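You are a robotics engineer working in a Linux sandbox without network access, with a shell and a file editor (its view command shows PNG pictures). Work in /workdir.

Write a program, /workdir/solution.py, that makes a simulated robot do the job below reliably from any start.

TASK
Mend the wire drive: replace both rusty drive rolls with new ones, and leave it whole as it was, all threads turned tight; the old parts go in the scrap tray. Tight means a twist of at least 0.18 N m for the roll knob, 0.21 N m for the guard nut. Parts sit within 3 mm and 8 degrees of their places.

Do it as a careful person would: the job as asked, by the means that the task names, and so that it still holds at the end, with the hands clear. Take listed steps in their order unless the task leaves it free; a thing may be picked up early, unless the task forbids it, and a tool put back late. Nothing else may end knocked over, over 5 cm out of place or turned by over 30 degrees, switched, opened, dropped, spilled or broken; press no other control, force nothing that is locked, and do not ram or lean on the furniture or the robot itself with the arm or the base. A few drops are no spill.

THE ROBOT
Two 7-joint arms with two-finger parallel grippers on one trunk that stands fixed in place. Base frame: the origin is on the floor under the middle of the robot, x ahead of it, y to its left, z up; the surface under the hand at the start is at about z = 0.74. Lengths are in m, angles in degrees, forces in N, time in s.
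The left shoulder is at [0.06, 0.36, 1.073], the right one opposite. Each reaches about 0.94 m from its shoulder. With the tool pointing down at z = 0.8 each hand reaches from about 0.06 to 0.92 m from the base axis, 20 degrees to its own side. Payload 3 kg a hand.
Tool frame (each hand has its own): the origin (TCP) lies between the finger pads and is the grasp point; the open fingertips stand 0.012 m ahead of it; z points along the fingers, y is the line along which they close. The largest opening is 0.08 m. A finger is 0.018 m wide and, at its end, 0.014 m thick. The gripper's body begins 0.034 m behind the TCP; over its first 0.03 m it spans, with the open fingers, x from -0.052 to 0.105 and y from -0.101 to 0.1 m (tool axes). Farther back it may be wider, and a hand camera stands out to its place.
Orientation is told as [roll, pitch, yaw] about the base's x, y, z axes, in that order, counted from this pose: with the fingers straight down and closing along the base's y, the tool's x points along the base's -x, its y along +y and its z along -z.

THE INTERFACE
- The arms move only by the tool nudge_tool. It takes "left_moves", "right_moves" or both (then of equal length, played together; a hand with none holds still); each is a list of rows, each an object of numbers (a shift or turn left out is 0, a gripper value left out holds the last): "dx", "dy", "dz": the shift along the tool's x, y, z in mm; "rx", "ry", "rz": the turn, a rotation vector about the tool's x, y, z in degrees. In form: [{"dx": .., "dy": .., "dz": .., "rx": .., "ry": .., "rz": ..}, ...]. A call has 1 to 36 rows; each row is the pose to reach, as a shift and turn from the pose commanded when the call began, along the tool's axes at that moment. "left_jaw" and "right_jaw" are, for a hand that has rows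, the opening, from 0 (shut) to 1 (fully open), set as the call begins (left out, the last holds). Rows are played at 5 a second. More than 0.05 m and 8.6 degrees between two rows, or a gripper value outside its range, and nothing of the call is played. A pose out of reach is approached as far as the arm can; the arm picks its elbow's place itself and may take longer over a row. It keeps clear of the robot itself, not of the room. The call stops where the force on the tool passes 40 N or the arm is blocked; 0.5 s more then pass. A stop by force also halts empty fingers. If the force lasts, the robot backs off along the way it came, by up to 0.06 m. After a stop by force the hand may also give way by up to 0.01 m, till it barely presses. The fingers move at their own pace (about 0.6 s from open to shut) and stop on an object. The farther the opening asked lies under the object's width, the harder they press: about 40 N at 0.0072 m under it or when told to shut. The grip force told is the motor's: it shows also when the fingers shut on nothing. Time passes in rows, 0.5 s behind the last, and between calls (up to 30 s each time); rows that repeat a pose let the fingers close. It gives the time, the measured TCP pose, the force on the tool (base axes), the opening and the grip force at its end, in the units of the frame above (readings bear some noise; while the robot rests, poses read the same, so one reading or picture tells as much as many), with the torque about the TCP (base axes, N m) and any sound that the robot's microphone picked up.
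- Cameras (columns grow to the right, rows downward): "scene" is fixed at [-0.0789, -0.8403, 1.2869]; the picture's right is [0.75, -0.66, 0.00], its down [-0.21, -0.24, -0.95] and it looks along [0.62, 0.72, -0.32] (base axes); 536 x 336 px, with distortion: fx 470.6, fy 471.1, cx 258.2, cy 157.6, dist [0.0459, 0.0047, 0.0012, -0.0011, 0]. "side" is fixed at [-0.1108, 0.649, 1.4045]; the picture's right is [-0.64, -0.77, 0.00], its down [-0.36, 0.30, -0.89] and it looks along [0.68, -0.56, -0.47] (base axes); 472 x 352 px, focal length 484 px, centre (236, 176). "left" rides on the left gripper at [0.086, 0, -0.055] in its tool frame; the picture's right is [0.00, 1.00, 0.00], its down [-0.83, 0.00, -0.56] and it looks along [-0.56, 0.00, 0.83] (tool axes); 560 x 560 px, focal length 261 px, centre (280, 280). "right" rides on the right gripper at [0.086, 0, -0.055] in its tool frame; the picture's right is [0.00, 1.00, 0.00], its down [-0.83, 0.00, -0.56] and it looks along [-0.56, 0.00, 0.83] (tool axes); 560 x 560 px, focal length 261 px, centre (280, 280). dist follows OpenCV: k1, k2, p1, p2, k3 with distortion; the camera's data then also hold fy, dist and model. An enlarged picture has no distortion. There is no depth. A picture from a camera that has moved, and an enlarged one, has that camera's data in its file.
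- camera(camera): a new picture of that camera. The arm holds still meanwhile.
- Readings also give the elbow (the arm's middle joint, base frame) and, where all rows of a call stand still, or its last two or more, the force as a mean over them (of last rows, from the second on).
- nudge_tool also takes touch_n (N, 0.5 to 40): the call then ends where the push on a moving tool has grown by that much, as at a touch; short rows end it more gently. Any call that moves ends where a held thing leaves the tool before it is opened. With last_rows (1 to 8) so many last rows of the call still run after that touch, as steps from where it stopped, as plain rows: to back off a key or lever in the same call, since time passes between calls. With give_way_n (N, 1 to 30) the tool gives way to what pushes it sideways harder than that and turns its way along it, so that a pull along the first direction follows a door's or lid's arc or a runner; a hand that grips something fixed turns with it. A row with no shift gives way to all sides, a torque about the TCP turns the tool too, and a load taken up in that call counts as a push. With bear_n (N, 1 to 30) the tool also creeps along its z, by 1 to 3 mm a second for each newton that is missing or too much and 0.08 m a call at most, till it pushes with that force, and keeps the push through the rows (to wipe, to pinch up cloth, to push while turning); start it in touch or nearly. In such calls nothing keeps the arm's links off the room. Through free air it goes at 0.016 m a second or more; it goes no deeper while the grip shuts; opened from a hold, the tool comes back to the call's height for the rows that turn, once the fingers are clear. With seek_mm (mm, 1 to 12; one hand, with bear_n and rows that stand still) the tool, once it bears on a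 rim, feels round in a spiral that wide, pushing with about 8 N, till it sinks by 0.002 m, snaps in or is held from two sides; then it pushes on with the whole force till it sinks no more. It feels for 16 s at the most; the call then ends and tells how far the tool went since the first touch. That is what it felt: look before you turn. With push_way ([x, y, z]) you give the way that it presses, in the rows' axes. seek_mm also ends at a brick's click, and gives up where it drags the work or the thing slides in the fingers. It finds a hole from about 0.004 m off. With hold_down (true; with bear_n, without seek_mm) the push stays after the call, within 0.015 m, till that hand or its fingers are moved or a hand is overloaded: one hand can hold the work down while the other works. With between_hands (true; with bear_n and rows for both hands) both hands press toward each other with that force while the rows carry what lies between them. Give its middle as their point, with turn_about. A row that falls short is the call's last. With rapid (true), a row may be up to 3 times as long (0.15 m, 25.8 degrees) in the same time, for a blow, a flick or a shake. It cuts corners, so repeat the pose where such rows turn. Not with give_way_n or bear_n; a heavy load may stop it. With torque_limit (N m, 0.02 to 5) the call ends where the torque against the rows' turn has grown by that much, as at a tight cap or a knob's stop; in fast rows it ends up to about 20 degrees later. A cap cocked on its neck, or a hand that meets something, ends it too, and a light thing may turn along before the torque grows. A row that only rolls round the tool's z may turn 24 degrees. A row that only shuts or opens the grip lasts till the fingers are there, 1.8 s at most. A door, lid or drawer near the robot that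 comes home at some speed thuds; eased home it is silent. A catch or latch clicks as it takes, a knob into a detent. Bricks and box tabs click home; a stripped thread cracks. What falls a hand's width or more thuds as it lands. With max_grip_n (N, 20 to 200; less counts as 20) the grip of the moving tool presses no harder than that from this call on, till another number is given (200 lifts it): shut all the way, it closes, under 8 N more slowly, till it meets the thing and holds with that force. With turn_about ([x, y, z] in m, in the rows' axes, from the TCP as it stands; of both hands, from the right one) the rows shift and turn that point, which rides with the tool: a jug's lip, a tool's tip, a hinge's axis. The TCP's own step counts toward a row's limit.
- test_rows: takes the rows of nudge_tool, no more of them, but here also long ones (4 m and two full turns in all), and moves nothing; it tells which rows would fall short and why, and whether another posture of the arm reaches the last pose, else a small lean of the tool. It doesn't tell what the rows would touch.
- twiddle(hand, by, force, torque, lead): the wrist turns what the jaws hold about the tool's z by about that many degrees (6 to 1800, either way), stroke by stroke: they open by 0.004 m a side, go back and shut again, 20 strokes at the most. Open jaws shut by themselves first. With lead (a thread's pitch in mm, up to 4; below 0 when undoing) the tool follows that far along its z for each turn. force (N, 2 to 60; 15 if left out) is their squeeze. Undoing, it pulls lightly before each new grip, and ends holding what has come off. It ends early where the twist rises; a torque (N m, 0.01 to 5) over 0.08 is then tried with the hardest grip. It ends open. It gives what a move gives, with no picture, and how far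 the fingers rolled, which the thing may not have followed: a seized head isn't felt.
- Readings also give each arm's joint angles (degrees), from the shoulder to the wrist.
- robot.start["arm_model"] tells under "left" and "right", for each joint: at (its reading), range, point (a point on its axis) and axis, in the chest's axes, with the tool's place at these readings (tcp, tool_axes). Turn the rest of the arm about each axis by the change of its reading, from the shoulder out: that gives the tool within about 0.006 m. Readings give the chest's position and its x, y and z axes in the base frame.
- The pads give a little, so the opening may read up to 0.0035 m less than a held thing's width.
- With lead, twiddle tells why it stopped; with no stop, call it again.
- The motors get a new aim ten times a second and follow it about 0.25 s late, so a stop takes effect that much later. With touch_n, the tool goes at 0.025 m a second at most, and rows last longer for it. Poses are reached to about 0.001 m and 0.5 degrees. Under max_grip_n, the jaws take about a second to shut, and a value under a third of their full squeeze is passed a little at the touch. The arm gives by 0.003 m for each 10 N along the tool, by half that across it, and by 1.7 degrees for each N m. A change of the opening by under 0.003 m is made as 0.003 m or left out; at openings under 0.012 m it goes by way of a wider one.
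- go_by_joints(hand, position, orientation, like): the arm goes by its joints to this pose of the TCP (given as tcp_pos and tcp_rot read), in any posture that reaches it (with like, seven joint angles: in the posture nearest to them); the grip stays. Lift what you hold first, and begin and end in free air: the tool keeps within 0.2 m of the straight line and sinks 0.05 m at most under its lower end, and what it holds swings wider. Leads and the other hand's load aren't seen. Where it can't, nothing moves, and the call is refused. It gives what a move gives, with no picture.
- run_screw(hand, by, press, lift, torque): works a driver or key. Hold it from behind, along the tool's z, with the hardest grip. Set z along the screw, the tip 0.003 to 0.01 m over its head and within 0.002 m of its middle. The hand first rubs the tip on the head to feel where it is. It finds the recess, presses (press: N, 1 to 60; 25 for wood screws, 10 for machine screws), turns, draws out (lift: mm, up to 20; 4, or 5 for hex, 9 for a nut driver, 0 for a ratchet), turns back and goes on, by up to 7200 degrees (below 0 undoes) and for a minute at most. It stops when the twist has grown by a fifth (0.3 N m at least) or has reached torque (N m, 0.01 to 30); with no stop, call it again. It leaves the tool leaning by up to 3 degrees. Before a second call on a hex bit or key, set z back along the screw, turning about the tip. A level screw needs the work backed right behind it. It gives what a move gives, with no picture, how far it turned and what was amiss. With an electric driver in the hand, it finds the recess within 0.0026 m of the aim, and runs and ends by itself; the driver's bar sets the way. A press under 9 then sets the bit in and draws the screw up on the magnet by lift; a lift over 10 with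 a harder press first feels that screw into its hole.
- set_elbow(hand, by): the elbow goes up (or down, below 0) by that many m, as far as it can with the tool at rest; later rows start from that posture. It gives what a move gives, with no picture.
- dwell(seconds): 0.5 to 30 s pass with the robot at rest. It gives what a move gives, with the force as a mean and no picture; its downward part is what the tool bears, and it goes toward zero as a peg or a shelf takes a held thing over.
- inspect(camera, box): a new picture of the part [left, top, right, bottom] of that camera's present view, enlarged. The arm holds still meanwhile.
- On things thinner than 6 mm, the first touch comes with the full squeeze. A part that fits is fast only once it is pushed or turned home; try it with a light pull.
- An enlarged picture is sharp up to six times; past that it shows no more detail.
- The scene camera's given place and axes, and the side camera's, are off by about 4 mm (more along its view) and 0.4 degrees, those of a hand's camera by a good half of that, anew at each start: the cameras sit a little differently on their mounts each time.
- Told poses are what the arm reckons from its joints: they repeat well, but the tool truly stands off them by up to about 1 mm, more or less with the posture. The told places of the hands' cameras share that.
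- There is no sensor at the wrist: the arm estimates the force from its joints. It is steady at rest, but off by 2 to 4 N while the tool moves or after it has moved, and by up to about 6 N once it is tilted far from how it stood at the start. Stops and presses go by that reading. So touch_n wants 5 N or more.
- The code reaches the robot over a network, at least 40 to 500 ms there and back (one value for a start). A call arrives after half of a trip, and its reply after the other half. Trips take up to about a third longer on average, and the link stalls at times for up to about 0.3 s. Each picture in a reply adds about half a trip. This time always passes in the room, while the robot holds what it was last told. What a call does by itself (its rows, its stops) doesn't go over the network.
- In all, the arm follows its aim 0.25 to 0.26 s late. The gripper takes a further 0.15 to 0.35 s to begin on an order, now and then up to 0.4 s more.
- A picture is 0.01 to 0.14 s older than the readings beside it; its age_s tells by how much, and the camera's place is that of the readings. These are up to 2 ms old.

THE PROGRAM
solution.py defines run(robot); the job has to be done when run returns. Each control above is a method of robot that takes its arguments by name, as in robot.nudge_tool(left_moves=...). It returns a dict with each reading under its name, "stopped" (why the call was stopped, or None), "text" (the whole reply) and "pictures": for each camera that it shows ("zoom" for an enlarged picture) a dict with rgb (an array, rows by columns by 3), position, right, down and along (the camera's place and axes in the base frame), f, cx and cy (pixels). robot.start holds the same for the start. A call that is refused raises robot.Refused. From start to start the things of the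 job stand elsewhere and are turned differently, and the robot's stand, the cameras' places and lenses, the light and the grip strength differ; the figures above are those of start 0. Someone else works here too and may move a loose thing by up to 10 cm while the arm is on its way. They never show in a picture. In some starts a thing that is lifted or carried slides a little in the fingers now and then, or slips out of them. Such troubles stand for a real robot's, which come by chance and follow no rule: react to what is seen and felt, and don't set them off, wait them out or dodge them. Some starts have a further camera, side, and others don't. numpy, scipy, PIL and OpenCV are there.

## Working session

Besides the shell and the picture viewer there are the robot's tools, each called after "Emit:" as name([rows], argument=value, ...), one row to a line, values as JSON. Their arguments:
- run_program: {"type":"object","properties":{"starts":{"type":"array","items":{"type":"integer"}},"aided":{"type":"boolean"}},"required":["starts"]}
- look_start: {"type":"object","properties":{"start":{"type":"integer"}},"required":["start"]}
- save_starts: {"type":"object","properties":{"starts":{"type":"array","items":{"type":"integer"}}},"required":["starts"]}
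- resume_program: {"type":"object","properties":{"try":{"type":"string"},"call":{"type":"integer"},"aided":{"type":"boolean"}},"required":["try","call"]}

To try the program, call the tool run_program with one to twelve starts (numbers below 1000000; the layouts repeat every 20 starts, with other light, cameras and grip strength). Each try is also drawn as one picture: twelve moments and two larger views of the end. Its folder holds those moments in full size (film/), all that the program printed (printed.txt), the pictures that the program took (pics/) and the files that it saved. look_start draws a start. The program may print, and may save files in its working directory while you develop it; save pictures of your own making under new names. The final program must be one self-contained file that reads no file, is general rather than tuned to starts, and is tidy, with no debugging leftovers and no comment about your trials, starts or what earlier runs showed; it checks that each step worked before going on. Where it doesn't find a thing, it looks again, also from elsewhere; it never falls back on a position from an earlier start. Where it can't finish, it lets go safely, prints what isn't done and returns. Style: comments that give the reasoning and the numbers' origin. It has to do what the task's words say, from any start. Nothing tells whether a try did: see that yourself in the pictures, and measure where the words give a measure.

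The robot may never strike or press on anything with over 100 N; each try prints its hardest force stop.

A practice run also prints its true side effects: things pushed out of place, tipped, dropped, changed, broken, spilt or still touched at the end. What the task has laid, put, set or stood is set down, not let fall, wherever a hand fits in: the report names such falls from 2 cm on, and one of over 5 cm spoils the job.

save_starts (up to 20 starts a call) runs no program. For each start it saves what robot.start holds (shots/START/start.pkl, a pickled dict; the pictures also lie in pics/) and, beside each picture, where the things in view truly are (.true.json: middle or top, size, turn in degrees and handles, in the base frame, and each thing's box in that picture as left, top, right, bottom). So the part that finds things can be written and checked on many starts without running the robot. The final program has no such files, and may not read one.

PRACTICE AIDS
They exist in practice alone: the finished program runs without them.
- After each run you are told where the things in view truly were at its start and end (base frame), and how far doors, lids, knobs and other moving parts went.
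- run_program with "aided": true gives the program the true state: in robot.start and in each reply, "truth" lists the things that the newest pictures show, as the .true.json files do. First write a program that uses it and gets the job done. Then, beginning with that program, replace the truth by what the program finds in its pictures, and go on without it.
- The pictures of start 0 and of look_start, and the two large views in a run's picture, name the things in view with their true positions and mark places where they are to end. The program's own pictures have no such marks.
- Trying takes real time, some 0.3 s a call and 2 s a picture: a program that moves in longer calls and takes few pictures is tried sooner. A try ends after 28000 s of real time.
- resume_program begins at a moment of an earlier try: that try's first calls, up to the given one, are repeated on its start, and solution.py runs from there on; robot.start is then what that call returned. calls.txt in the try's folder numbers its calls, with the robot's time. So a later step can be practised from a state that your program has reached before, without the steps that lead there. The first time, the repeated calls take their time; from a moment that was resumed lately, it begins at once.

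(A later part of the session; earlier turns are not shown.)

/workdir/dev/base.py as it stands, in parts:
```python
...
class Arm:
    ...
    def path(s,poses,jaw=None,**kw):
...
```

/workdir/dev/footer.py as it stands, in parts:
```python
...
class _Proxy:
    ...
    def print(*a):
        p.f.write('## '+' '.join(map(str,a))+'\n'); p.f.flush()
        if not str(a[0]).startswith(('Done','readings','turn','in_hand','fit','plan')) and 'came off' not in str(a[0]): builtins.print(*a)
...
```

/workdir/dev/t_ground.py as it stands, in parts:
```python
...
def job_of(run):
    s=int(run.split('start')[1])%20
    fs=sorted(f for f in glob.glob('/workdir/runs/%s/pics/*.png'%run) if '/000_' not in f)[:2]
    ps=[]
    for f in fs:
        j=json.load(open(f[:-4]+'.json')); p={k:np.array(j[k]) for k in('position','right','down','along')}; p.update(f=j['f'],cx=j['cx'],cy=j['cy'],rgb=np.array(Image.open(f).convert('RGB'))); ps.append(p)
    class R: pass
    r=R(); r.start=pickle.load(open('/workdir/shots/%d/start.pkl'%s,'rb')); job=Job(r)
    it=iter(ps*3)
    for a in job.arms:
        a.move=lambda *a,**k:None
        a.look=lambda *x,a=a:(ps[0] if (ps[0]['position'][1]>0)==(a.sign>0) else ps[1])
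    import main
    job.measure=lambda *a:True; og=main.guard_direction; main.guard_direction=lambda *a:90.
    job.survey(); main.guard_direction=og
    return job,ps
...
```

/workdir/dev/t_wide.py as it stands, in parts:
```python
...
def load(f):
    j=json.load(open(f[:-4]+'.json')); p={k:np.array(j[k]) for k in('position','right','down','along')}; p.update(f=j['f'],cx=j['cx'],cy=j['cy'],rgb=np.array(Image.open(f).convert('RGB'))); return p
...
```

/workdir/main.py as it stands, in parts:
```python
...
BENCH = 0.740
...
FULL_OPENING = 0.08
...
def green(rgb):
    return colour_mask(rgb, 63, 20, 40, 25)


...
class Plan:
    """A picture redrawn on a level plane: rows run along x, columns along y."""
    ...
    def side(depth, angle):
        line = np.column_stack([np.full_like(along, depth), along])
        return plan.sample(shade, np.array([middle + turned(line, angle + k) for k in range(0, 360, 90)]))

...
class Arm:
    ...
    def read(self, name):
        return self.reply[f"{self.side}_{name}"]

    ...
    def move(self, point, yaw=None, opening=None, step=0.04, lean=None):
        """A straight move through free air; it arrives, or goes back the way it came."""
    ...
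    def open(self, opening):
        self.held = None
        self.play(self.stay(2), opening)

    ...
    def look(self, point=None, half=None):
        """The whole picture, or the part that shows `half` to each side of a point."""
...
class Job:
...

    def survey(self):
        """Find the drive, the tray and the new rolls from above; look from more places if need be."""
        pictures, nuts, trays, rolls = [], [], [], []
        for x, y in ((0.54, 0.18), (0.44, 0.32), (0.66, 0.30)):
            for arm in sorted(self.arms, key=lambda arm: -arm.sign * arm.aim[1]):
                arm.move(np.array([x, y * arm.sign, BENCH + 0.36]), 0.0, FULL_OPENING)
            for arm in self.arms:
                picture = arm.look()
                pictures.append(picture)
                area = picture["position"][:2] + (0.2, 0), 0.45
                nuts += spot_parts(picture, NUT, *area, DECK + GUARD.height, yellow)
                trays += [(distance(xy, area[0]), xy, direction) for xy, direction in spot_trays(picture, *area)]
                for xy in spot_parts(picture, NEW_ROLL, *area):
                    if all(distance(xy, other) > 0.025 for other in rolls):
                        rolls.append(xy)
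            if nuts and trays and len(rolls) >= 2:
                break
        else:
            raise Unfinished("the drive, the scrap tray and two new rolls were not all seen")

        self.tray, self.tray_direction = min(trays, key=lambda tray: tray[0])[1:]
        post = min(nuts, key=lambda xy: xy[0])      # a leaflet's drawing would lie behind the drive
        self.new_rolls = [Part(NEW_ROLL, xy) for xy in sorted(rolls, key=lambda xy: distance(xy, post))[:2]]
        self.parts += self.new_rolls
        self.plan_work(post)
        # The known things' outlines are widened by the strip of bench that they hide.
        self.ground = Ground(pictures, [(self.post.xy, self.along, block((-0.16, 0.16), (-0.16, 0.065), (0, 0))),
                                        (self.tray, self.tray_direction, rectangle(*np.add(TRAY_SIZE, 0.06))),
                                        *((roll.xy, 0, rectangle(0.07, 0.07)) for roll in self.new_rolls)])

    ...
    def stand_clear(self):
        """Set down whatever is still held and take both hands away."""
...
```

View /workdir/v/m.png

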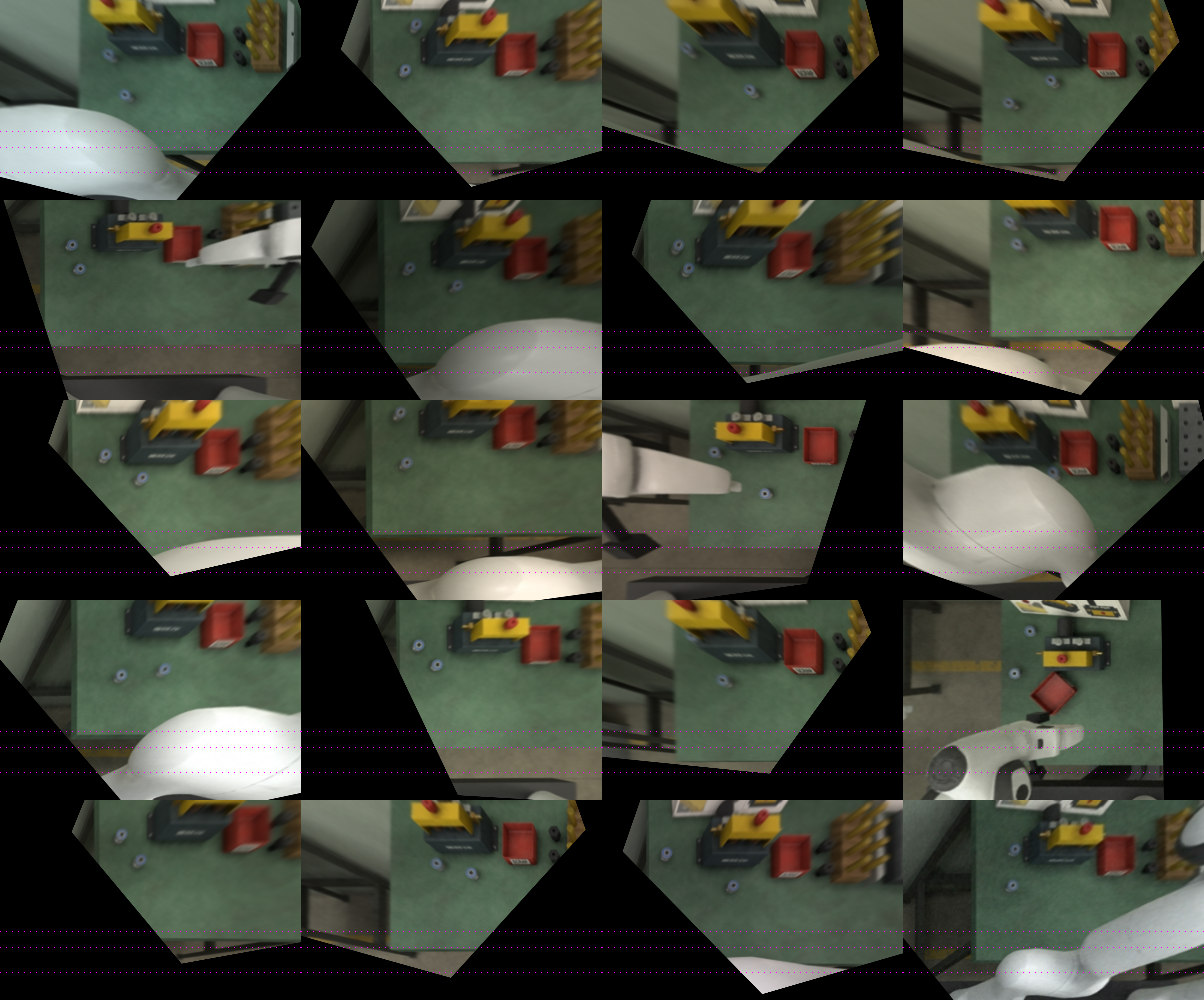

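```bash
cd /workdir && cp main.py dev/main_v7.py && python - <<'E'
s=open('main.py').read()
old=s[s.index('    def survey(self):'):s.index('                area = picture["position"][:2] + (0.2, 0), 0.45')]
new='''    def overview(self, x, y):
        """A picture from each hand, held high at x and at y to its own side."""
        for arm in sorted(self.arms, key=lambda arm: -arm.sign * arm.aim[1]):
            arm.move(np.array([x, y * arm.sign, BENCH + 0.36]), 0.0, FULL_OPENING)
        return [arm.look() for arm in self.arms]

    def survey(self):
        """Find the drive, the tray and the new rolls from above; look from more places if need be."""
        # An overview begins 0.18 m behind the hand, so the bench's front edge needs one of its own.
        pictures, nuts, trays, rolls = self.overview(0.40, 0.25), [], [], []
        for x, y in ((0.54, 0.18), (0.44, 0.32), (0.66, 0.30)):
            for picture in self.overview(x, y):
                pictures.append(picture)
'''
s=s.replace(old,new)
open('main.py','w').write(s)
E
cat > dev/x_survey.py <<'E'


def run(robot):
    job=Job(robot); ps=[]
    oo=job.overview
    def ov(x,y):
        r=oo(x,y); ps.extend(r); return r
    job.overview=ov
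    job.survey(); g=job.ground
    ours=g.tops<BENCH+.001; i,j=np.nonzero(ours)
    print('ours x %.3f..%.3f y %.3f..%.3f'%(g.corner[0]+i.min()*g.STEP,g.corner[0]+i.max()*g.STEP,g.corner[1]+j.min()*g.STEP,g.corner[1]+j.max()*g.STEP),len(ps))
    pl=np.max([Plan(p,g.MIDDLE,BENCH,g.HALF,g.STEP).rgb for p in ps],0)
    pl[~ours]=(pl[~ours]*.5+(100,0,100)).astype(np.uint8)
    cv2.imwrite('ground.png',pl[130:520,50:650][::-1,::-1,::-1])
    job.stand_clear()
E
cat main.py dev/x_survey.py dev/footer.py > solution.py; python dev/unused.py main.py; sed -n 846,880p main.py
```

```text
unused def run

    # ------------------------------------------------------------ finding things

    def overview(self, x, y):
        """A picture from each hand, held high at x and at y to its own side."""
        for arm in sorted(self.arms, key=lambda arm: -arm.sign * arm.aim[1]):
            arm.move(np.array([x, y * arm.sign, BENCH + 0.36]), 0.0, FULL_OPENING)
        return [arm.look() for arm in self.arms]

    def survey(self):
        """Find the drive, the tray and the new rolls from above; look from more places if need be."""
        # An overview begins 0.18 m behind the hand, so the bench's front edge needs one of its own.
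        pictures, nuts, trays, rolls = self.overview(0.40, 0.25), [], [], []
        for x, y in ((0.54, 0.18), (0.44, 0.32), (0.66, 0.30)):
            for picture in self.overview(x, y):
                pictures.append(picture)
                area = picture["position"][:2] + (0.2, 0), 0.45
                nuts += spot_parts(picture, NUT, *area, DECK + GUARD.height, yellow)
                trays += [(distance(xy, area[0]), xy, direction) for xy, direction in spot_trays(picture, *area)]
                for xy in spot_parts(picture, NEW_ROLL, *area):
                    if all(distance(xy, other) > 0.025 for other in rolls):
                        rolls.append(xy)
            if nuts and trays and len(rolls) >= 2:
                break
        else:
            raise Unfinished("the drive, the scrap tray and two new rolls were not all seen")

        self.tray, self.tray_direction = min(trays, key=lambda tray: tray[0])[1:]
        post = min(nuts, key=lambda xy: xy[0])      # a leaflet's drawing would lie behind the drive
        self.new_rolls = [Part(NEW_ROLL, xy) for xy in sorted(rolls, key=lambda xy: distance(xy, post))[:2]]
        self.parts += self.new_rolls
        self.plan_work(post)
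        # The known things' outlines are widened by the strip of bench that they hide.
        self.ground = Ground(pictures, [(self.post.xy, self.along, block((-0.16, 0.16), (-0.16, 0.065), (0, 0))),
                                        (self.tray, self.tray_direction, rectangle(*np.add(TRAY_SIZE, 0.06))),
```

Emit:
run_program(starts=[0,1,2,4,7,9,10,12,13,14,15,17])

```text
start 0: the program ran to its end; ended at 34 s after 26 calls; force stops 0; side effects: none; picture: runs/045_start0/film.png
truly, at the start (base frame, m): new drive roll middle [0.665, 0.159, 0.747], turned -159.0 degrees; new drive roll middle [0.504, 0.092, 0.747], turned 149.0 degrees; roll guard middle [0.716, -0.005, 0.812], turned -90.0 degrees; guard nut middle [0.716, -0.005, 0.844], turned -90.0 degrees; rusty drive roll middle [0.716, 0.034, 0.803], turned -90.0 degrees; rusty drive roll middle [0.716, -0.044, 0.803], turned -90.0 degrees; scrap tray top [0.696, -0.23, 0.744], turned -90.0 degrees; star knob middle [0.646, -0.363, 0.753], turned -90.0 degrees; stop pin middle [0.638, -0.436, 0.775], turned -90.0 degrees; stop pin middle [0.7, -0.436, 0.775], turned -90.0 degrees; scrap tray middle [0.696, -0.23, 0.755], turned -90.0 degrees; star knob middle [0.736, -0.363, 0.753], turned -90.0 degrees; stop pin middle [0.638, -0.494, 0.775], turned -90.0 degrees; stop pin middle [0.762, -0.436, 0.775], turned -90.0 degrees; stop pin middle [0.7, -0.494, 0.775], turned -90.0 degrees; stop pin middle [0.762, -0.494, 0.775], turned -90.0 degrees
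truly, at the end (base frame, m): new drive roll middle [0.665, 0.159, 0.747], turned -159.0 degrees; new drive roll middle [0.504, 0.092, 0.747], turned 149.0 degrees; roll guard middle [0.716, -0.005, 0.812], turned -90.0 degrees; guard nut middle [0.716, -0.005, 0.844], turned -90.0 degrees; rusty drive roll middle [0.716, 0.034, 0.803], turned -90.0 degrees; rusty drive roll middle [0.716, -0.044, 0.803], turned -90.0 degrees; scrap tray top [0.696, -0.23, 0.744], turned -90.0 degrees; stop pin middle [0.638, -0.494, 0.775], turned -90.0 degrees; stop pin middle [0.638, -0.436, 0.775], turned -90.0 degrees
ours x 0.294..1.104 y -0.700..0.310 4
real 23

start 1: the program ran to its end; ended at 32 s after 26 calls; force stops 0; side effects: none; picture: runs/045_start1/film.png
truly, at the start (base frame, m): new drive roll middle [0.598, 0.189, 0.747], turned 21.0 degrees; new drive roll middle [0.773, 0.145, 0.747], turned -171.0 degrees; roll guard middle [0.666, -0.005, 0.812], turned -90.0 degrees; guard nut middle [0.666, -0.005, 0.844], turned -90.0 degrees; rusty drive roll middle [0.666, 0.034, 0.803], turned -90.0 degrees; rusty drive roll middle [0.666, -0.044, 0.803], turned -90.0 degrees; scrap tray top [0.646, -0.23, 0.744], turned -90.0 degrees; star knob middle [0.596, -0.363, 0.753], turned -90.0 degrees; scrap tray middle [0.646, -0.23, 0.755], turned -90.0 degrees; stop pin middle [0.588, -0.436, 0.775], turned -90.0 degrees; stop pin middle [0.65, -0.436, 0.775], turned -90.0 degrees; star knob middle [0.686, -0.363, 0.753], turned -90.0 degrees; stop pin middle [0.588, -0.494, 0.775], turned -90.0 degrees; stop pin middle [0.712, -0.436, 0.775], turned -90.0 degrees; stop pin middle [0.65, -0.494, 0.775], turned -90.0 degrees
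truly, at the end (base frame, m): new drive roll middle [0.598, 0.189, 0.747], turned 21.0 degrees; new drive roll middle [0.773, 0.145, 0.747], turned -171.0 degrees; roll guard middle [0.666, -0.005, 0.812], turned -90.0 degrees; guard nut middle [0.666, -0.005, 0.844], turned -90.0 degrees; rusty drive roll middle [0.666, 0.034, 0.803], turned -90.0 degrees; rusty drive roll middle [0.666, -0.044, 0.803], turned -90.0 degrees; scrap tray top [0.646, -0.23, 0.744], turned -90.0 degrees; stop pin middle [0.588, -0.494, 0.775], turned -90.0 degrees; stop pin middle [0.588, -0.436, 0.775], turned -90.0 degrees; stop pin middle [0.65, -0.494, 0.775], turned -90.0 degrees; stop pin middle [0.65, -0.436, 0.775], turned -90.0 degrees; star knob middle [0.596, -0.363, 0.753], turned -90.0 degrees
ours x 0.238..1.048 y -0.700..0.308 4
real 25

start 2: the program ran to its end; ended at 34 s after 26 calls; force stops 0; side effects: none; picture: runs/045_start2/film.png
truly, at the start (base frame, m): new drive roll middle [0.517, -0.011, 0.747], turned 3.0 degrees; new drive roll middle [0.677, 0.234, 0.747], turned 9.0 degrees; roll guard middle [0.666, -0.005, 0.812], turned -90.0 degrees; guard nut middle [0.666, -0.005, 0.844], turned -90.0 degrees; rusty drive roll middle [0.666, 0.034, 0.803], turned -90.0 degrees; rusty drive roll middle [0.666, -0.044, 0.803], turned -90.0 degrees; scrap tray top [0.646, -0.23, 0.744], turned -90.0 degrees; scrap tray middle [0.646, -0.23, 0.755], turned -90.0 degrees; star knob middle [0.596, -0.363, 0.753], turned -90.0 degrees; stop pin middle [0.588, -0.436, 0.775], turned -90.0 degrees; star knob middle [0.686, -0.363, 0.753], turned -90.0 degrees; stop pin middle [0.65, -0.436, 0.775], turned -90.0 degrees; stop pin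 middle [0.588, -0.494, 0.775], turned -90.0 degrees; stop pin middle [0.712, -0.436, 0.775], turned -90.0 degrees; stop pin middle [0.65, -0.494, 0.775], turned -90.0 degrees
truly, at the end (base frame, m): new drive roll middle [0.517, -0.011, 0.747], turned 3.0 degrees; new drive roll middle [0.677, 0.234, 0.747], turned 9.0 degrees; roll guard middle [0.666, -0.005, 0.812], turned -90.0 degrees; guard nut middle [0.666, -0.005, 0.844], turned -90.0 degrees; rusty drive roll middle [0.666, 0.034, 0.803], turned -90.0 degrees; rusty drive roll middle [0.666, -0.044, 0.803], turned -90.0 degrees; scrap tray top [0.646, -0.23, 0.744], turned -90.0 degrees; stop pin middle [0.588, -0.494, 0.775], turned -90.0 degrees; stop pin middle [0.588, -0.436, 0.775], turned -90.0 degrees; stop pin middle [0.65, -0.494, 0.775], turned -90.0 degrees; stop pin middle [0.65, -0.436, 0.775], turned -90.0 degrees; star knob middle [0.596, -0.363, 0.753], turned -90.0 degrees
ours x 0.244..1.052 y -0.700..0.306 4
real 22

start 4: the program ran to its end; ended at 38 s after 27 calls; force stops 0; side effects: none; picture: runs/045_start4/film.png
truly, at the start (base frame, m): new drive roll middle [0.698, 0.306, 0.747], turned -70.0 degrees; new drive roll middle [0.603, 0.275, 0.747], turned -63.0 degrees; roll guard middle [0.716, 0.095, 0.812], turned -90.0 degrees; guard nut middle [0.716, 0.095, 0.844], turned -90.0 degrees; rusty drive roll middle [0.716, 0.134, 0.803], turned -90.0 degrees; rusty drive roll middle [0.716, 0.056, 0.803], turned -90.0 degrees; scrap tray top [0.696, -0.13, 0.744], turned -90.0 degrees; star knob middle [0.646, -0.263, 0.753], turned -90.0 degrees; scrap tray middle [0.696, -0.13, 0.755], turned -90.0 degrees; stop pin middle [0.638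, -0.336, 0.775], turned -90.0 degrees; star knob middle [0.736, -0.263, 0.753], turned -90.0 degrees; stop pin middle [0.7, -0.336, 0.775], turned -90.0 degrees; stop pin middle [0.762, -0.336, 0.775], turned -90.0 degrees; stop pin middle [0.638, -0.394, 0.775], turned -90.0 degrees; stop pin middle [0.7, -0.394, 0.775], turned -90.0 degrees; stop pin middle [0.824, -0.336, 0.775], turned -90.0 degrees
truly, at the end (base frame, m): new drive roll middle [0.698, 0.306, 0.747], turned -70.0 degrees; new drive roll middle [0.603, 0.275, 0.747], turned -63.0 degrees; roll guard middle [0.716, 0.095, 0.812], turned -90.0 degrees; guard nut middle [0.716, 0.095, 0.844], turned -90.0 degrees; rusty drive roll middle [0.716, 0.134, 0.803], turned -90.0 degrees; rusty drive roll middle [0.716, 0.056, 0.803], turned -90.0 degrees; scrap tray top [0.696, -0.13, 0.744], turned -90.0 degrees; stop pin middle [0.638, -0.394, 0.775], turned -90.0 degrees
ours x 0.296..1.096 y -0.700..0.406 4
real 24

start 7: the program ran to its end; ended at 34 s after 26 calls; force stops 0; side effects: none; picture: runs/045_start7/film.png
truly, at the start (base frame, m): new drive roll middle [0.777, 0.15, 0.747], turned 8.0 degrees; new drive roll middle [0.692, 0.121, 0.747], turned -151.0 degrees; roll guard middle [0.766, -0.055, 0.812], turned -90.0 degrees; guard nut middle [0.766, -0.055, 0.844], turned -90.0 degrees; rusty drive roll middle [0.766, -0.016, 0.803], turned -90.0 degrees; rusty drive roll middle [0.766, -0.094, 0.803], turned -90.0 degrees; scrap tray top [0.746, -0.28, 0.744], turned -90.0 degrees; star knob middle [0.696, -0.413, 0.753], turned -90.0 degrees; stop pin middle [0.688, -0.486, 0.775], turned -90.0 degrees; scrap tray middle [0.746, -0.28, 0.755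], turned -90.0 degrees; stop pin middle [0.75, -0.486, 0.775], turned -90.0 degrees; stop pin middle [0.688, -0.544, 0.775], turned -90.0 degrees
truly, at the end (base frame, m): new drive roll middle [0.777, 0.15, 0.747], turned 8.0 degrees; new drive roll middle [0.692, 0.121, 0.747], turned -151.0 degrees; roll guard middle [0.766, -0.055, 0.812], turned -90.0 degrees; guard nut middle [0.766, -0.055, 0.844], turned -90.0 degrees; rusty drive roll middle [0.766, -0.016, 0.803], turned -90.0 degrees; rusty drive roll middle [0.766, -0.094, 0.803], turned -90.0 degrees; scrap tray top [0.746, -0.28, 0.744], turned -90.0 degrees; stop pin middle [0.688, -0.544, 0.775], turned -90.0 degrees; stop pin middle [0.688, -0.486, 0.775], turned -90.0 degrees
ours x 0.344..1.154 y -0.700..0.258 4
real 23

start 9: the program ran to its end; ended at 40 s after 26 calls; force stops 0; side effects: none; picture: runs/045_start9/film.png
truly, at the start (base frame, m): new drive roll middle [0.618, 0.184, 0.747], turned 31.0 degrees; new drive roll middle [0.814, 0.207, 0.747], turned 42.0 degrees; roll guard middle [0.766, -0.005, 0.812], turned -90.0 degrees; guard nut middle [0.766, -0.005, 0.844], turned -90.0 degrees; rusty drive roll middle [0.766, 0.034, 0.803], turned -90.0 degrees; rusty drive roll middle [0.766, -0.044, 0.803], turned -90.0 degrees; scrap tray top [0.746, -0.23, 0.744], turned -90.0 degrees; star knob middle [0.696, -0.363, 0.753], turned -90.0 degrees; scrap tray middle [0.746, -0.23, 0.755], turned -90.0 degrees; stop pin middle [0.688, -0.436, 0.775], turned -90.0 degrees; stop pin middle [0.75, -0.436, 0.775], turned -90.0 degrees; star knob middle [0.786, -0.363, 0.753], turned -90.0 degrees; stop pin middle [0.688, -0.494, 0.775], turned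 -90.0 degrees; stop pin middle [0.812, -0.436, 0.775], turned -90.0 degrees; stop pin middle [0.75, -0.494, 0.775], turned -90.0 degrees
truly, at the end (base frame, m): new drive roll middle [0.618, 0.184, 0.747], turned 31.0 degrees; new drive roll middle [0.814, 0.207, 0.747], turned 42.0 degrees; roll guard middle [0.766, -0.005, 0.812], turned -90.0 degrees; guard nut middle [0.766, -0.005, 0.844], turned -90.0 degrees; rusty drive roll middle [0.766, 0.034, 0.803], turned -90.0 degrees; rusty drive roll middle [0.766, -0.044, 0.803], turned -90.0 degrees; scrap tray top [0.746, -0.23, 0.744], turned -90.0 degrees; stop pin middle [0.688, -0.494, 0.775], turned -90.0 degrees
ours x 0.346..1.150 y -0.700..0.302 4
real 27

start 10: the program ran to its end; ended at 34 s after 26 calls; force stops 0; side effects: none; picture: runs/045_start10/film.png
truly, at the start (base frame, m): new drive roll middle [0.67, 0.137, 0.747], turned 31.0 degrees; new drive roll middle [0.51, -0.061, 0.747], turned 21.0 degrees; roll guard middle [0.716, -0.055, 0.812], turned -90.0 degrees; guard nut middle [0.716, -0.055, 0.844], turned -90.0 degrees; rusty drive roll middle [0.716, -0.016, 0.803], turned -90.0 degrees; rusty drive roll middle [0.716, -0.094, 0.803], turned -90.0 degrees; scrap tray top [0.696, -0.28, 0.744], turned -90.0 degrees; star knob middle [0.646, -0.413, 0.753], turned -90.0 degrees; stop pin middle [0.638, -0.486, 0.775], turned -90.0 degrees; scrap tray middle [0.696, -0.28, 0.755], turned -90.0 degrees; stop pin middle [0.638, -0.544, 0.775], turned -90.0 degrees; stop pin middle [0.7, -0.486, 0.775], turned -90.0 degrees; star knob middle [0.736, -0.413, 0.753], turned -90.0 degrees; wire drive leaflet middle [0.984, 0.007, 0.873], turned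 -89.0 degrees
truly, at the end (base frame, m): new drive roll middle [0.67, 0.137, 0.747], turned 31.0 degrees; new drive roll middle [0.51, -0.061, 0.747], turned 21.0 degrees; roll guard middle [0.716, -0.055, 0.812], turned -90.0 degrees; guard nut middle [0.716, -0.055, 0.844], turned -90.0 degrees; rusty drive roll middle [0.716, -0.016, 0.803], turned -90.0 degrees; rusty drive roll middle [0.716, -0.094, 0.803], turned -90.0 degrees; scrap tray top [0.696, -0.28, 0.744], turned -90.0 degrees; stop pin middle [0.638, -0.544, 0.775], turned -90.0 degrees; stop pin middle [0.638, -0.486, 0.775], turned -90.0 degrees; stop pin middle [0.7, -0.544, 0.775], turned -90.0 degrees
ours x 0.296..1.106 y -0.700..0.260 4
real 21

start 12: the program ran to its end; ended at 43 s after 27 calls; force stops 0; side effects: none; picture: runs/045_start12/film.png
truly, at the start (base frame, m): new drive roll middle [0.586, -0.019, 0.747], turned -77.0 degrees; new drive roll middle [0.565, 0.148, 0.747], turned -77.0 degrees; roll guard middle [0.766, -0.005, 0.812], turned -90.0 degrees; guard nut middle [0.766, -0.005, 0.844], turned -90.0 degrees; rusty drive roll middle [0.766, 0.034, 0.803], turned -90.0 degrees; rusty drive roll middle [0.766, -0.044, 0.803], turned -90.0 degrees; scrap tray top [0.746, -0.23, 0.744], turned -90.0 degrees; star knob middle [0.696, -0.363, 0.753], turned -90.0 degrees; stop pin middle [0.688, -0.436, 0.775], turned -90.0 degrees; scrap tray middle [0.746, -0.23, 0.755], turned -90.0 degrees; stop pin middle [0.688, -0.494, 0.775], turned -90.0 degrees; stop pin middle [0.75, -0.436, 0.775], turned -90.0 degrees; star knob middle [0.786, -0.363, 0.753], turned -90.0 degrees
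truly, at the end (base frame, m): new drive roll middle [0.586, -0.019, 0.747], turned -77.0 degrees; new drive roll middle [0.565, 0.148, 0.747], turned -77.0 degrees; roll guard middle [0.766, -0.005, 0.812], turned -90.0 degrees; guard nut middle [0.766, -0.005, 0.844], turned -90.0 degrees; rusty drive roll middle [0.766, 0.034, 0.803], turned -90.0 degrees; rusty drive roll middle [0.766, -0.044, 0.803], turned -90.0 degrees; scrap tray top [0.746, -0.23, 0.744], turned -90.0 degrees; stop pin middle [0.688, -0.494, 0.775], turned -90.0 degrees
ours x 0.340..1.148 y -0.700..0.310 4
real 28

start 13: the program ran to its end; ended at 38 s after 26 calls; force stops 0; side effects: none; picture: runs/045_start13/film.png
truly, at the start (base frame, m): new drive roll middle [0.701, 0.139, 0.747], turned -50.0 degrees; new drive roll middle [0.623, 0.067, 0.747], turned 82.0 degrees; roll guard middle [0.716, -0.105, 0.812], turned -90.0 degrees; guard nut middle [0.716, -0.105, 0.844], turned -90.0 degrees; rusty drive roll middle [0.716, -0.066, 0.803], turned -90.0 degrees; rusty drive roll middle [0.716, -0.144, 0.803], turned -90.0 degrees; scrap tray top [0.696, -0.33, 0.744], turned -90.0 degrees; star knob middle [0.646, -0.463, 0.753], turned -90.0 degrees; scrap tray middle [0.696, -0.33, 0.755], turned -90.0 degrees; stop pin middle [0.638, -0.536, 0.775], turned -90.0 degrees; stop pin middle [0.7, -0.536, 0.775], turned -90.0 degrees; star knob middle [0.736, -0.463, 0.753], turned -90.0 degrees; stop pin middle [0.638, -0.594, 0.775], turned -90.0 degrees; stop pin middle [0.7, -0.594, 0.775], turned -90.0 degrees; stop pin middle [0.762, -0.536, 0.775], turned -90.0 degrees
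truly, at the end (base frame, m): new drive roll middle [0.701, 0.139, 0.747], turned -50.0 degrees; new drive roll middle [0.623, 0.067, 0.747], turned 82.0 degrees; roll guard middle [0.716, -0.105, 0.812], turned -90.0 degrees; guard nut middle [0.716, -0.105, 0.844], turned -90.0 degrees; rusty drive roll middle [0.716, -0.066, 0.803], turned -90.0 degrees; rusty drive roll middle [0.716, -0.144, 0.803], turned -90.0 degrees; scrap tray top [0.696, -0.33, 0.744], turned -90.0 degrees; stop pin middle [0.638, -0.594, 0.775], turned -90.0 degrees; stop pin middle [0.638, -0.536, 0.775], turned -90.0 degrees; star knob middle [0.646, -0.463, 0.753], turned -90.0 degrees; stop pin middle [0.7, -0.594, 0.775], turned -90.0 degrees; stop pin middle [0.7, -0.536, 0.775], turned -90.0 degrees
ours x 0.290..1.100 y -0.700..0.214 4
real 24

start 14: the program ran to its end; ended at 38 s after 26 calls; force stops 0; side effects: none; picture: runs/045_start14/film.png
truly, at the start (base frame, m): new drive roll middle [0.712, 0.2, 0.747], turned -143.0 degrees; new drive roll middle [0.544, 0.084, 0.747], turned -3.0 degrees; roll guard middle [0.666, -0.005, 0.812], turned -90.0 degrees; guard nut middle [0.666, -0.005, 0.844], turned -90.0 degrees; rusty drive roll middle [0.666, 0.034, 0.803], turned -90.0 degrees; rusty drive roll middle [0.666, -0.044, 0.803], turned -90.0 degrees; scrap tray top [0.646, -0.23, 0.744], turned -90.0 degrees; star knob middle [0.596, -0.363, 0.753], turned -90.0 degrees; stop pin middle [0.588, -0.436, 0.775], turned -90.0 degrees; stop pin middle [0.65, -0.436, 0.775], turned -90.0 degrees; star knob middle [0.686, -0.363, 0.753], turned -90.0 degrees; scrap tray middle [0.646, -0.23, 0.755], turned -90.0 degrees; stop pin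 middle [0.712, -0.436, 0.775], turned -90.0 degrees; stop pin middle [0.588, -0.494, 0.775], turned -90.0 degrees; stop pin middle [0.65, -0.494, 0.775], turned -90.0 degrees; stop pin middle [0.774, -0.436, 0.775], turned -90.0 degrees
truly, at the end (base frame, m): new drive roll middle [0.712, 0.2, 0.747], turned -143.0 degrees; new drive roll middle [0.544, 0.084, 0.747], turned -3.0 degrees; roll guard middle [0.666, -0.005, 0.812], turned -90.0 degrees; guard nut middle [0.666, -0.005, 0.844], turned -90.0 degrees; rusty drive roll middle [0.666, 0.034, 0.803], turned -90.0 degrees; rusty drive roll middle [0.666, -0.044, 0.803], turned -90.0 degrees; scrap tray top [0.646, -0.23, 0.744], turned -90.0 degrees; stop pin middle [0.588, -0.494, 0.775], turned -90.0 degrees; stop pin middle [0.588, -0.436, 0.775], turned -90.0 degrees; stop pin middle [0.65, -0.494, 0.775], turned -90.0 degrees; stop pin middle [0.65, -0.436, 0.775], turned -90.0 degrees; star knob middle [0.596, -0.363, 0.753], turned -90.0 degrees
ours x 0.240..1.052 y -0.700..0.310 4
real 25

start 15: the program ran to its end; ended at 35 s after 27 calls; force stops 0; side effects: none; picture: runs/045_start15/film.png
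truly, at the start (base frame, m): new drive roll middle [0.609, 0.141, 0.747], turned -108.0 degrees; new drive roll middle [0.775, 0.081, 0.747], turned -85.0 degrees; roll guard middle [0.666, -0.105, 0.812], turned -90.0 degrees; guard nut middle [0.666, -0.105, 0.844], turned -90.0 degrees; rusty drive roll middle [0.666, -0.066, 0.803], turned -90.0 degrees; rusty drive roll middle [0.666, -0.144, 0.803], turned -90.0 degrees; scrap tray top [0.532, -0.017, 0.744], turned 46.0 degrees; scrap tray middle [0.532, -0.017, 0.755], turned 46.0 degrees; star knob middle [0.596, -0.463, 0.753], turned -90.0 degrees
truly, at the end (base frame, m): new drive roll middle [0.609, 0.141, 0.747], turned -108.0 degrees; new drive roll middle [0.775, 0.081, 0.747], turned -85.0 degrees; roll guard middle [0.666, -0.105, 0.812], turned -90.0 degrees; guard nut middle [0.666, -0.105, 0.844], turned -90.0 degrees; rusty drive roll middle [0.666, -0.066, 0.803], turned -90.0 degrees; rusty drive roll middle [0.666, -0.144, 0.803], turned -90.0 degrees; scrap tray top [0.532, -0.017, 0.744], turned 46.0 degrees; stop pin middle [0.588, -0.594, 0.775], turned -90.0 degrees; stop pin middle [0.588, -0.536, 0.775], turned -90.0 degrees; star knob middle [0.596, -0.463, 0.753], turned -90.0 degrees; stop pin middle [0.65, -0.594, 0.775], turned -90.0 degrees; stop pin middle [0.65, -0.536, 0.775], turned -90.0 degrees
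ours x 0.248..1.044 y -0.700..0.210 4
real 22

start 17: the program ran to its end; ended at 39 s after 26 calls; force stops 0; side effects: none; picture: runs/045_start17/film.png
truly, at the start (base frame, m): new drive roll middle [0.586, -0.087, 0.747], turned 123.0 degrees; new drive roll middle [0.623, 0.048, 0.747], turned 26.0 degrees; roll guard middle [0.716, -0.055, 0.812], turned -90.0 degrees; guard nut middle [0.716, -0.055, 0.844], turned -90.0 degrees; rusty drive roll middle [0.716, -0.016, 0.803], turned -90.0 degrees; rusty drive roll middle [0.716, -0.094, 0.803], turned -90.0 degrees; scrap tray top [0.696, -0.28, 0.744], turned -90.0 degrees; stop pin middle [0.638, -0.486, 0.775], turned -90.0 degrees; star knob middle [0.646, -0.413, 0.753], turned -90.0 degrees; stop pin middle [0.7, -0.486, 0.775], turned -90.0 degrees; stop pin middle [0.638, -0.544, 0.775], turned -90.0 degrees; star knob middle [0.736, -0.413, 0.753], turned -90.0 degrees; stop pin middle [0.7, -0.544, 0.775], turned -90.0 degrees; scrap tray middle [0.696, -0.28, 0.755], turned -90.0 degrees; stop pin middle [0.762, -0.486, 0.775], turned -90.0 degrees; stop pin middle [0.762, -0.544, 0.775], turned -90.0 degrees
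truly, at the end (base frame, m): new drive roll middle [0.586, -0.087, 0.747], turned 123.0 degrees; new drive roll middle [0.623, 0.048, 0.747], turned 26.0 degrees; roll guard middle [0.716, -0.055, 0.812], turned -90.0 degrees; guard nut middle [0.716, -0.055, 0.844], turned -90.0 degrees; rusty drive roll middle [0.716, -0.016, 0.803], turned -90.0 degrees; rusty drive roll middle [0.716, -0.094, 0.803], turned -90.0 degrees; scrap tray top [0.696, -0.28, 0.744], turned -90.0 degrees; stop pin middle [0.638, -0.544, 0.775], turned -90.0 degrees; stop pin middle [0.638, -0.486, 0.775], turned -90.0 degrees; stop pin middle [0.7, -0.544, 0.775], turned -90.0 degrees
ours x 0.298..1.094 y -0.700..0.258 4
real 24
```

```bash
cd /workdir && cp main.py solution.py && python - <<'E'
import cv2,numpy as np,glob
ims=[]
for s in [0,1,2,4,7,9,10,12,13,14,15,17]:
    im=cv2.imread('runs/045_start%d/ground.png'%s); im=cv2.resize(im,None,fx=.75,fy=.75,interpolation=cv2.INTER_AREA); cv2.putText(im,str(s),(5,20),0,.6,(255,255,255)); ims.append(im)
cv2.imwrite('v/m.png',np.vstack([np.hstack(ims[i:i+3]) for i in range(0,12,3)]))
E
grep -c STOP runs/045_*/log.txt
```

```text
runs/045_start0/log.txt:0
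runs/045_start1/log.txt:0
runs/045_start10/log.txt:0
runs/045_start12/log.txt:0
runs/045_start13/log.txt:0
runs/045_start14/log.txt:0
runs/045_start15/log.txt:0
runs/045_start17/log.txt:0
runs/045_start2/log.txt:0
runs/045_start4/log.txt:0
runs/045_start7/log.txt:0
runs/045_start9/log.txt:0
```

View /workdir/v/m.png

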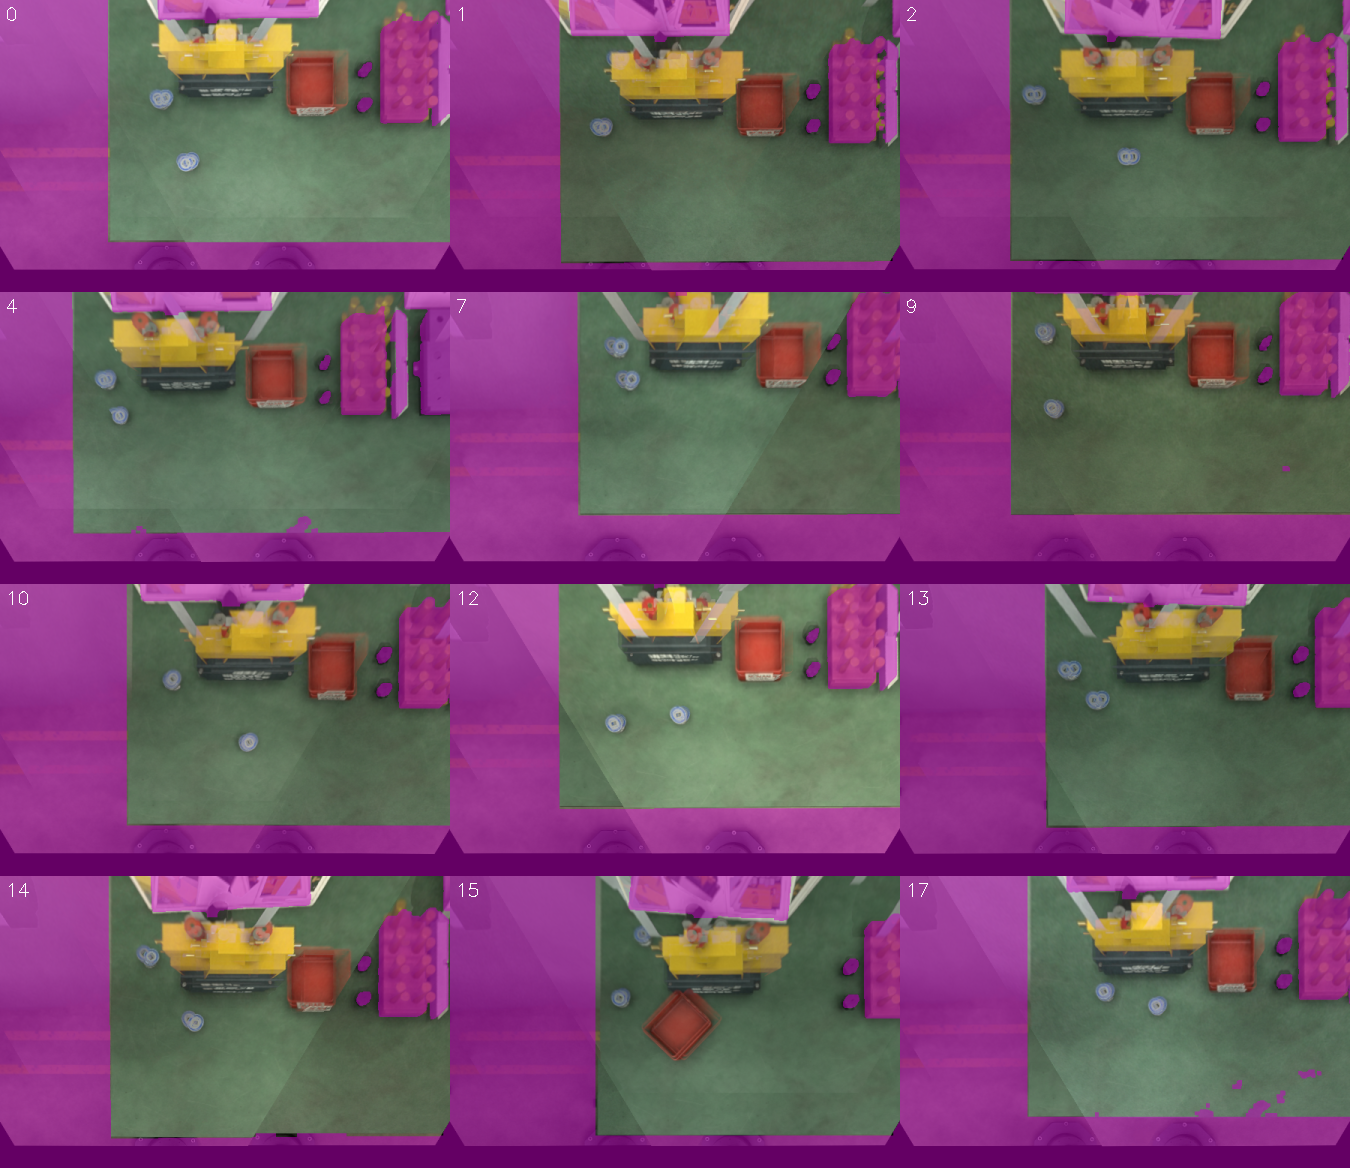

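```bash
cd /workdir && cat > dev/t_pale.py <<'E'
import sys,json,glob; sys.path.insert(0,'/workdir')
from main import *
from PIL import Image
def pics(run):
    fs=sorted(f for f in glob.glob('/workdir/runs/%s/pics/*.png'%run) if '/000_' not in f)[:4]
    ps=[]
    for f in fs:
        j=json.load(open(f[:-4]+'.json')); p={k:np.array(j[k]) for k in('position','right','down','along')}; p.update(f=j['f'],cx=j['cx'],cy=j['cy'],rgb=np.array(Image.open(f).convert('RGB'))); ps.append(p)
    return ps
ims=[]
for s in [0,1,2,4,7,9,10,12,13,14,15,17]:
    ps=pics('045_start%d'%s)
    plans=[Plan(p,(0.6,0),BENCH,.7,.002) for p in ps]
    a=np.zeros(plans[0].rgb.shape[:2],np.uint8); b=a.copy()
    for plan in plans:
        depth = cv2.cvtColor(cv2.blur(plan.rgb, (3, 3)), cv2.COLOR_RGB2HSV)[..., 1]
        a |= green(plan.rgb) & (depth > 0.8 * np.median(depth[green(plan.rgb)]))
        b |= green(plan.rgb)
    ta,tb=[cv2.morphologyEx(1-cv2.medianBlur(m,3),cv2.MORPH_OPEN,np.ones((5,5))) for m in(a,b)]
    im=plans[2].rgb.copy(); im=np.maximum(im,plans[3].rgb)//2
    im[ta>0]=(255,255,0); im[tb>0]=(150,0,150)
    im=cv2.resize(im[130:520,50:650][::-1,::-1,::-1].copy(),None,fx=.75,fy=.75,interpolation=cv2.INTER_AREA); cv2.putText(im,str(s),(5,20),0,.6,(255,255,255)); ims.append(im)
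cv2.imwrite('v/m.png',np.vstack([np.hstack(ims[i:i+3]) for i in range(0,12,3)]))
E
python dev/t_pale.py
```

```text
(no output)
```

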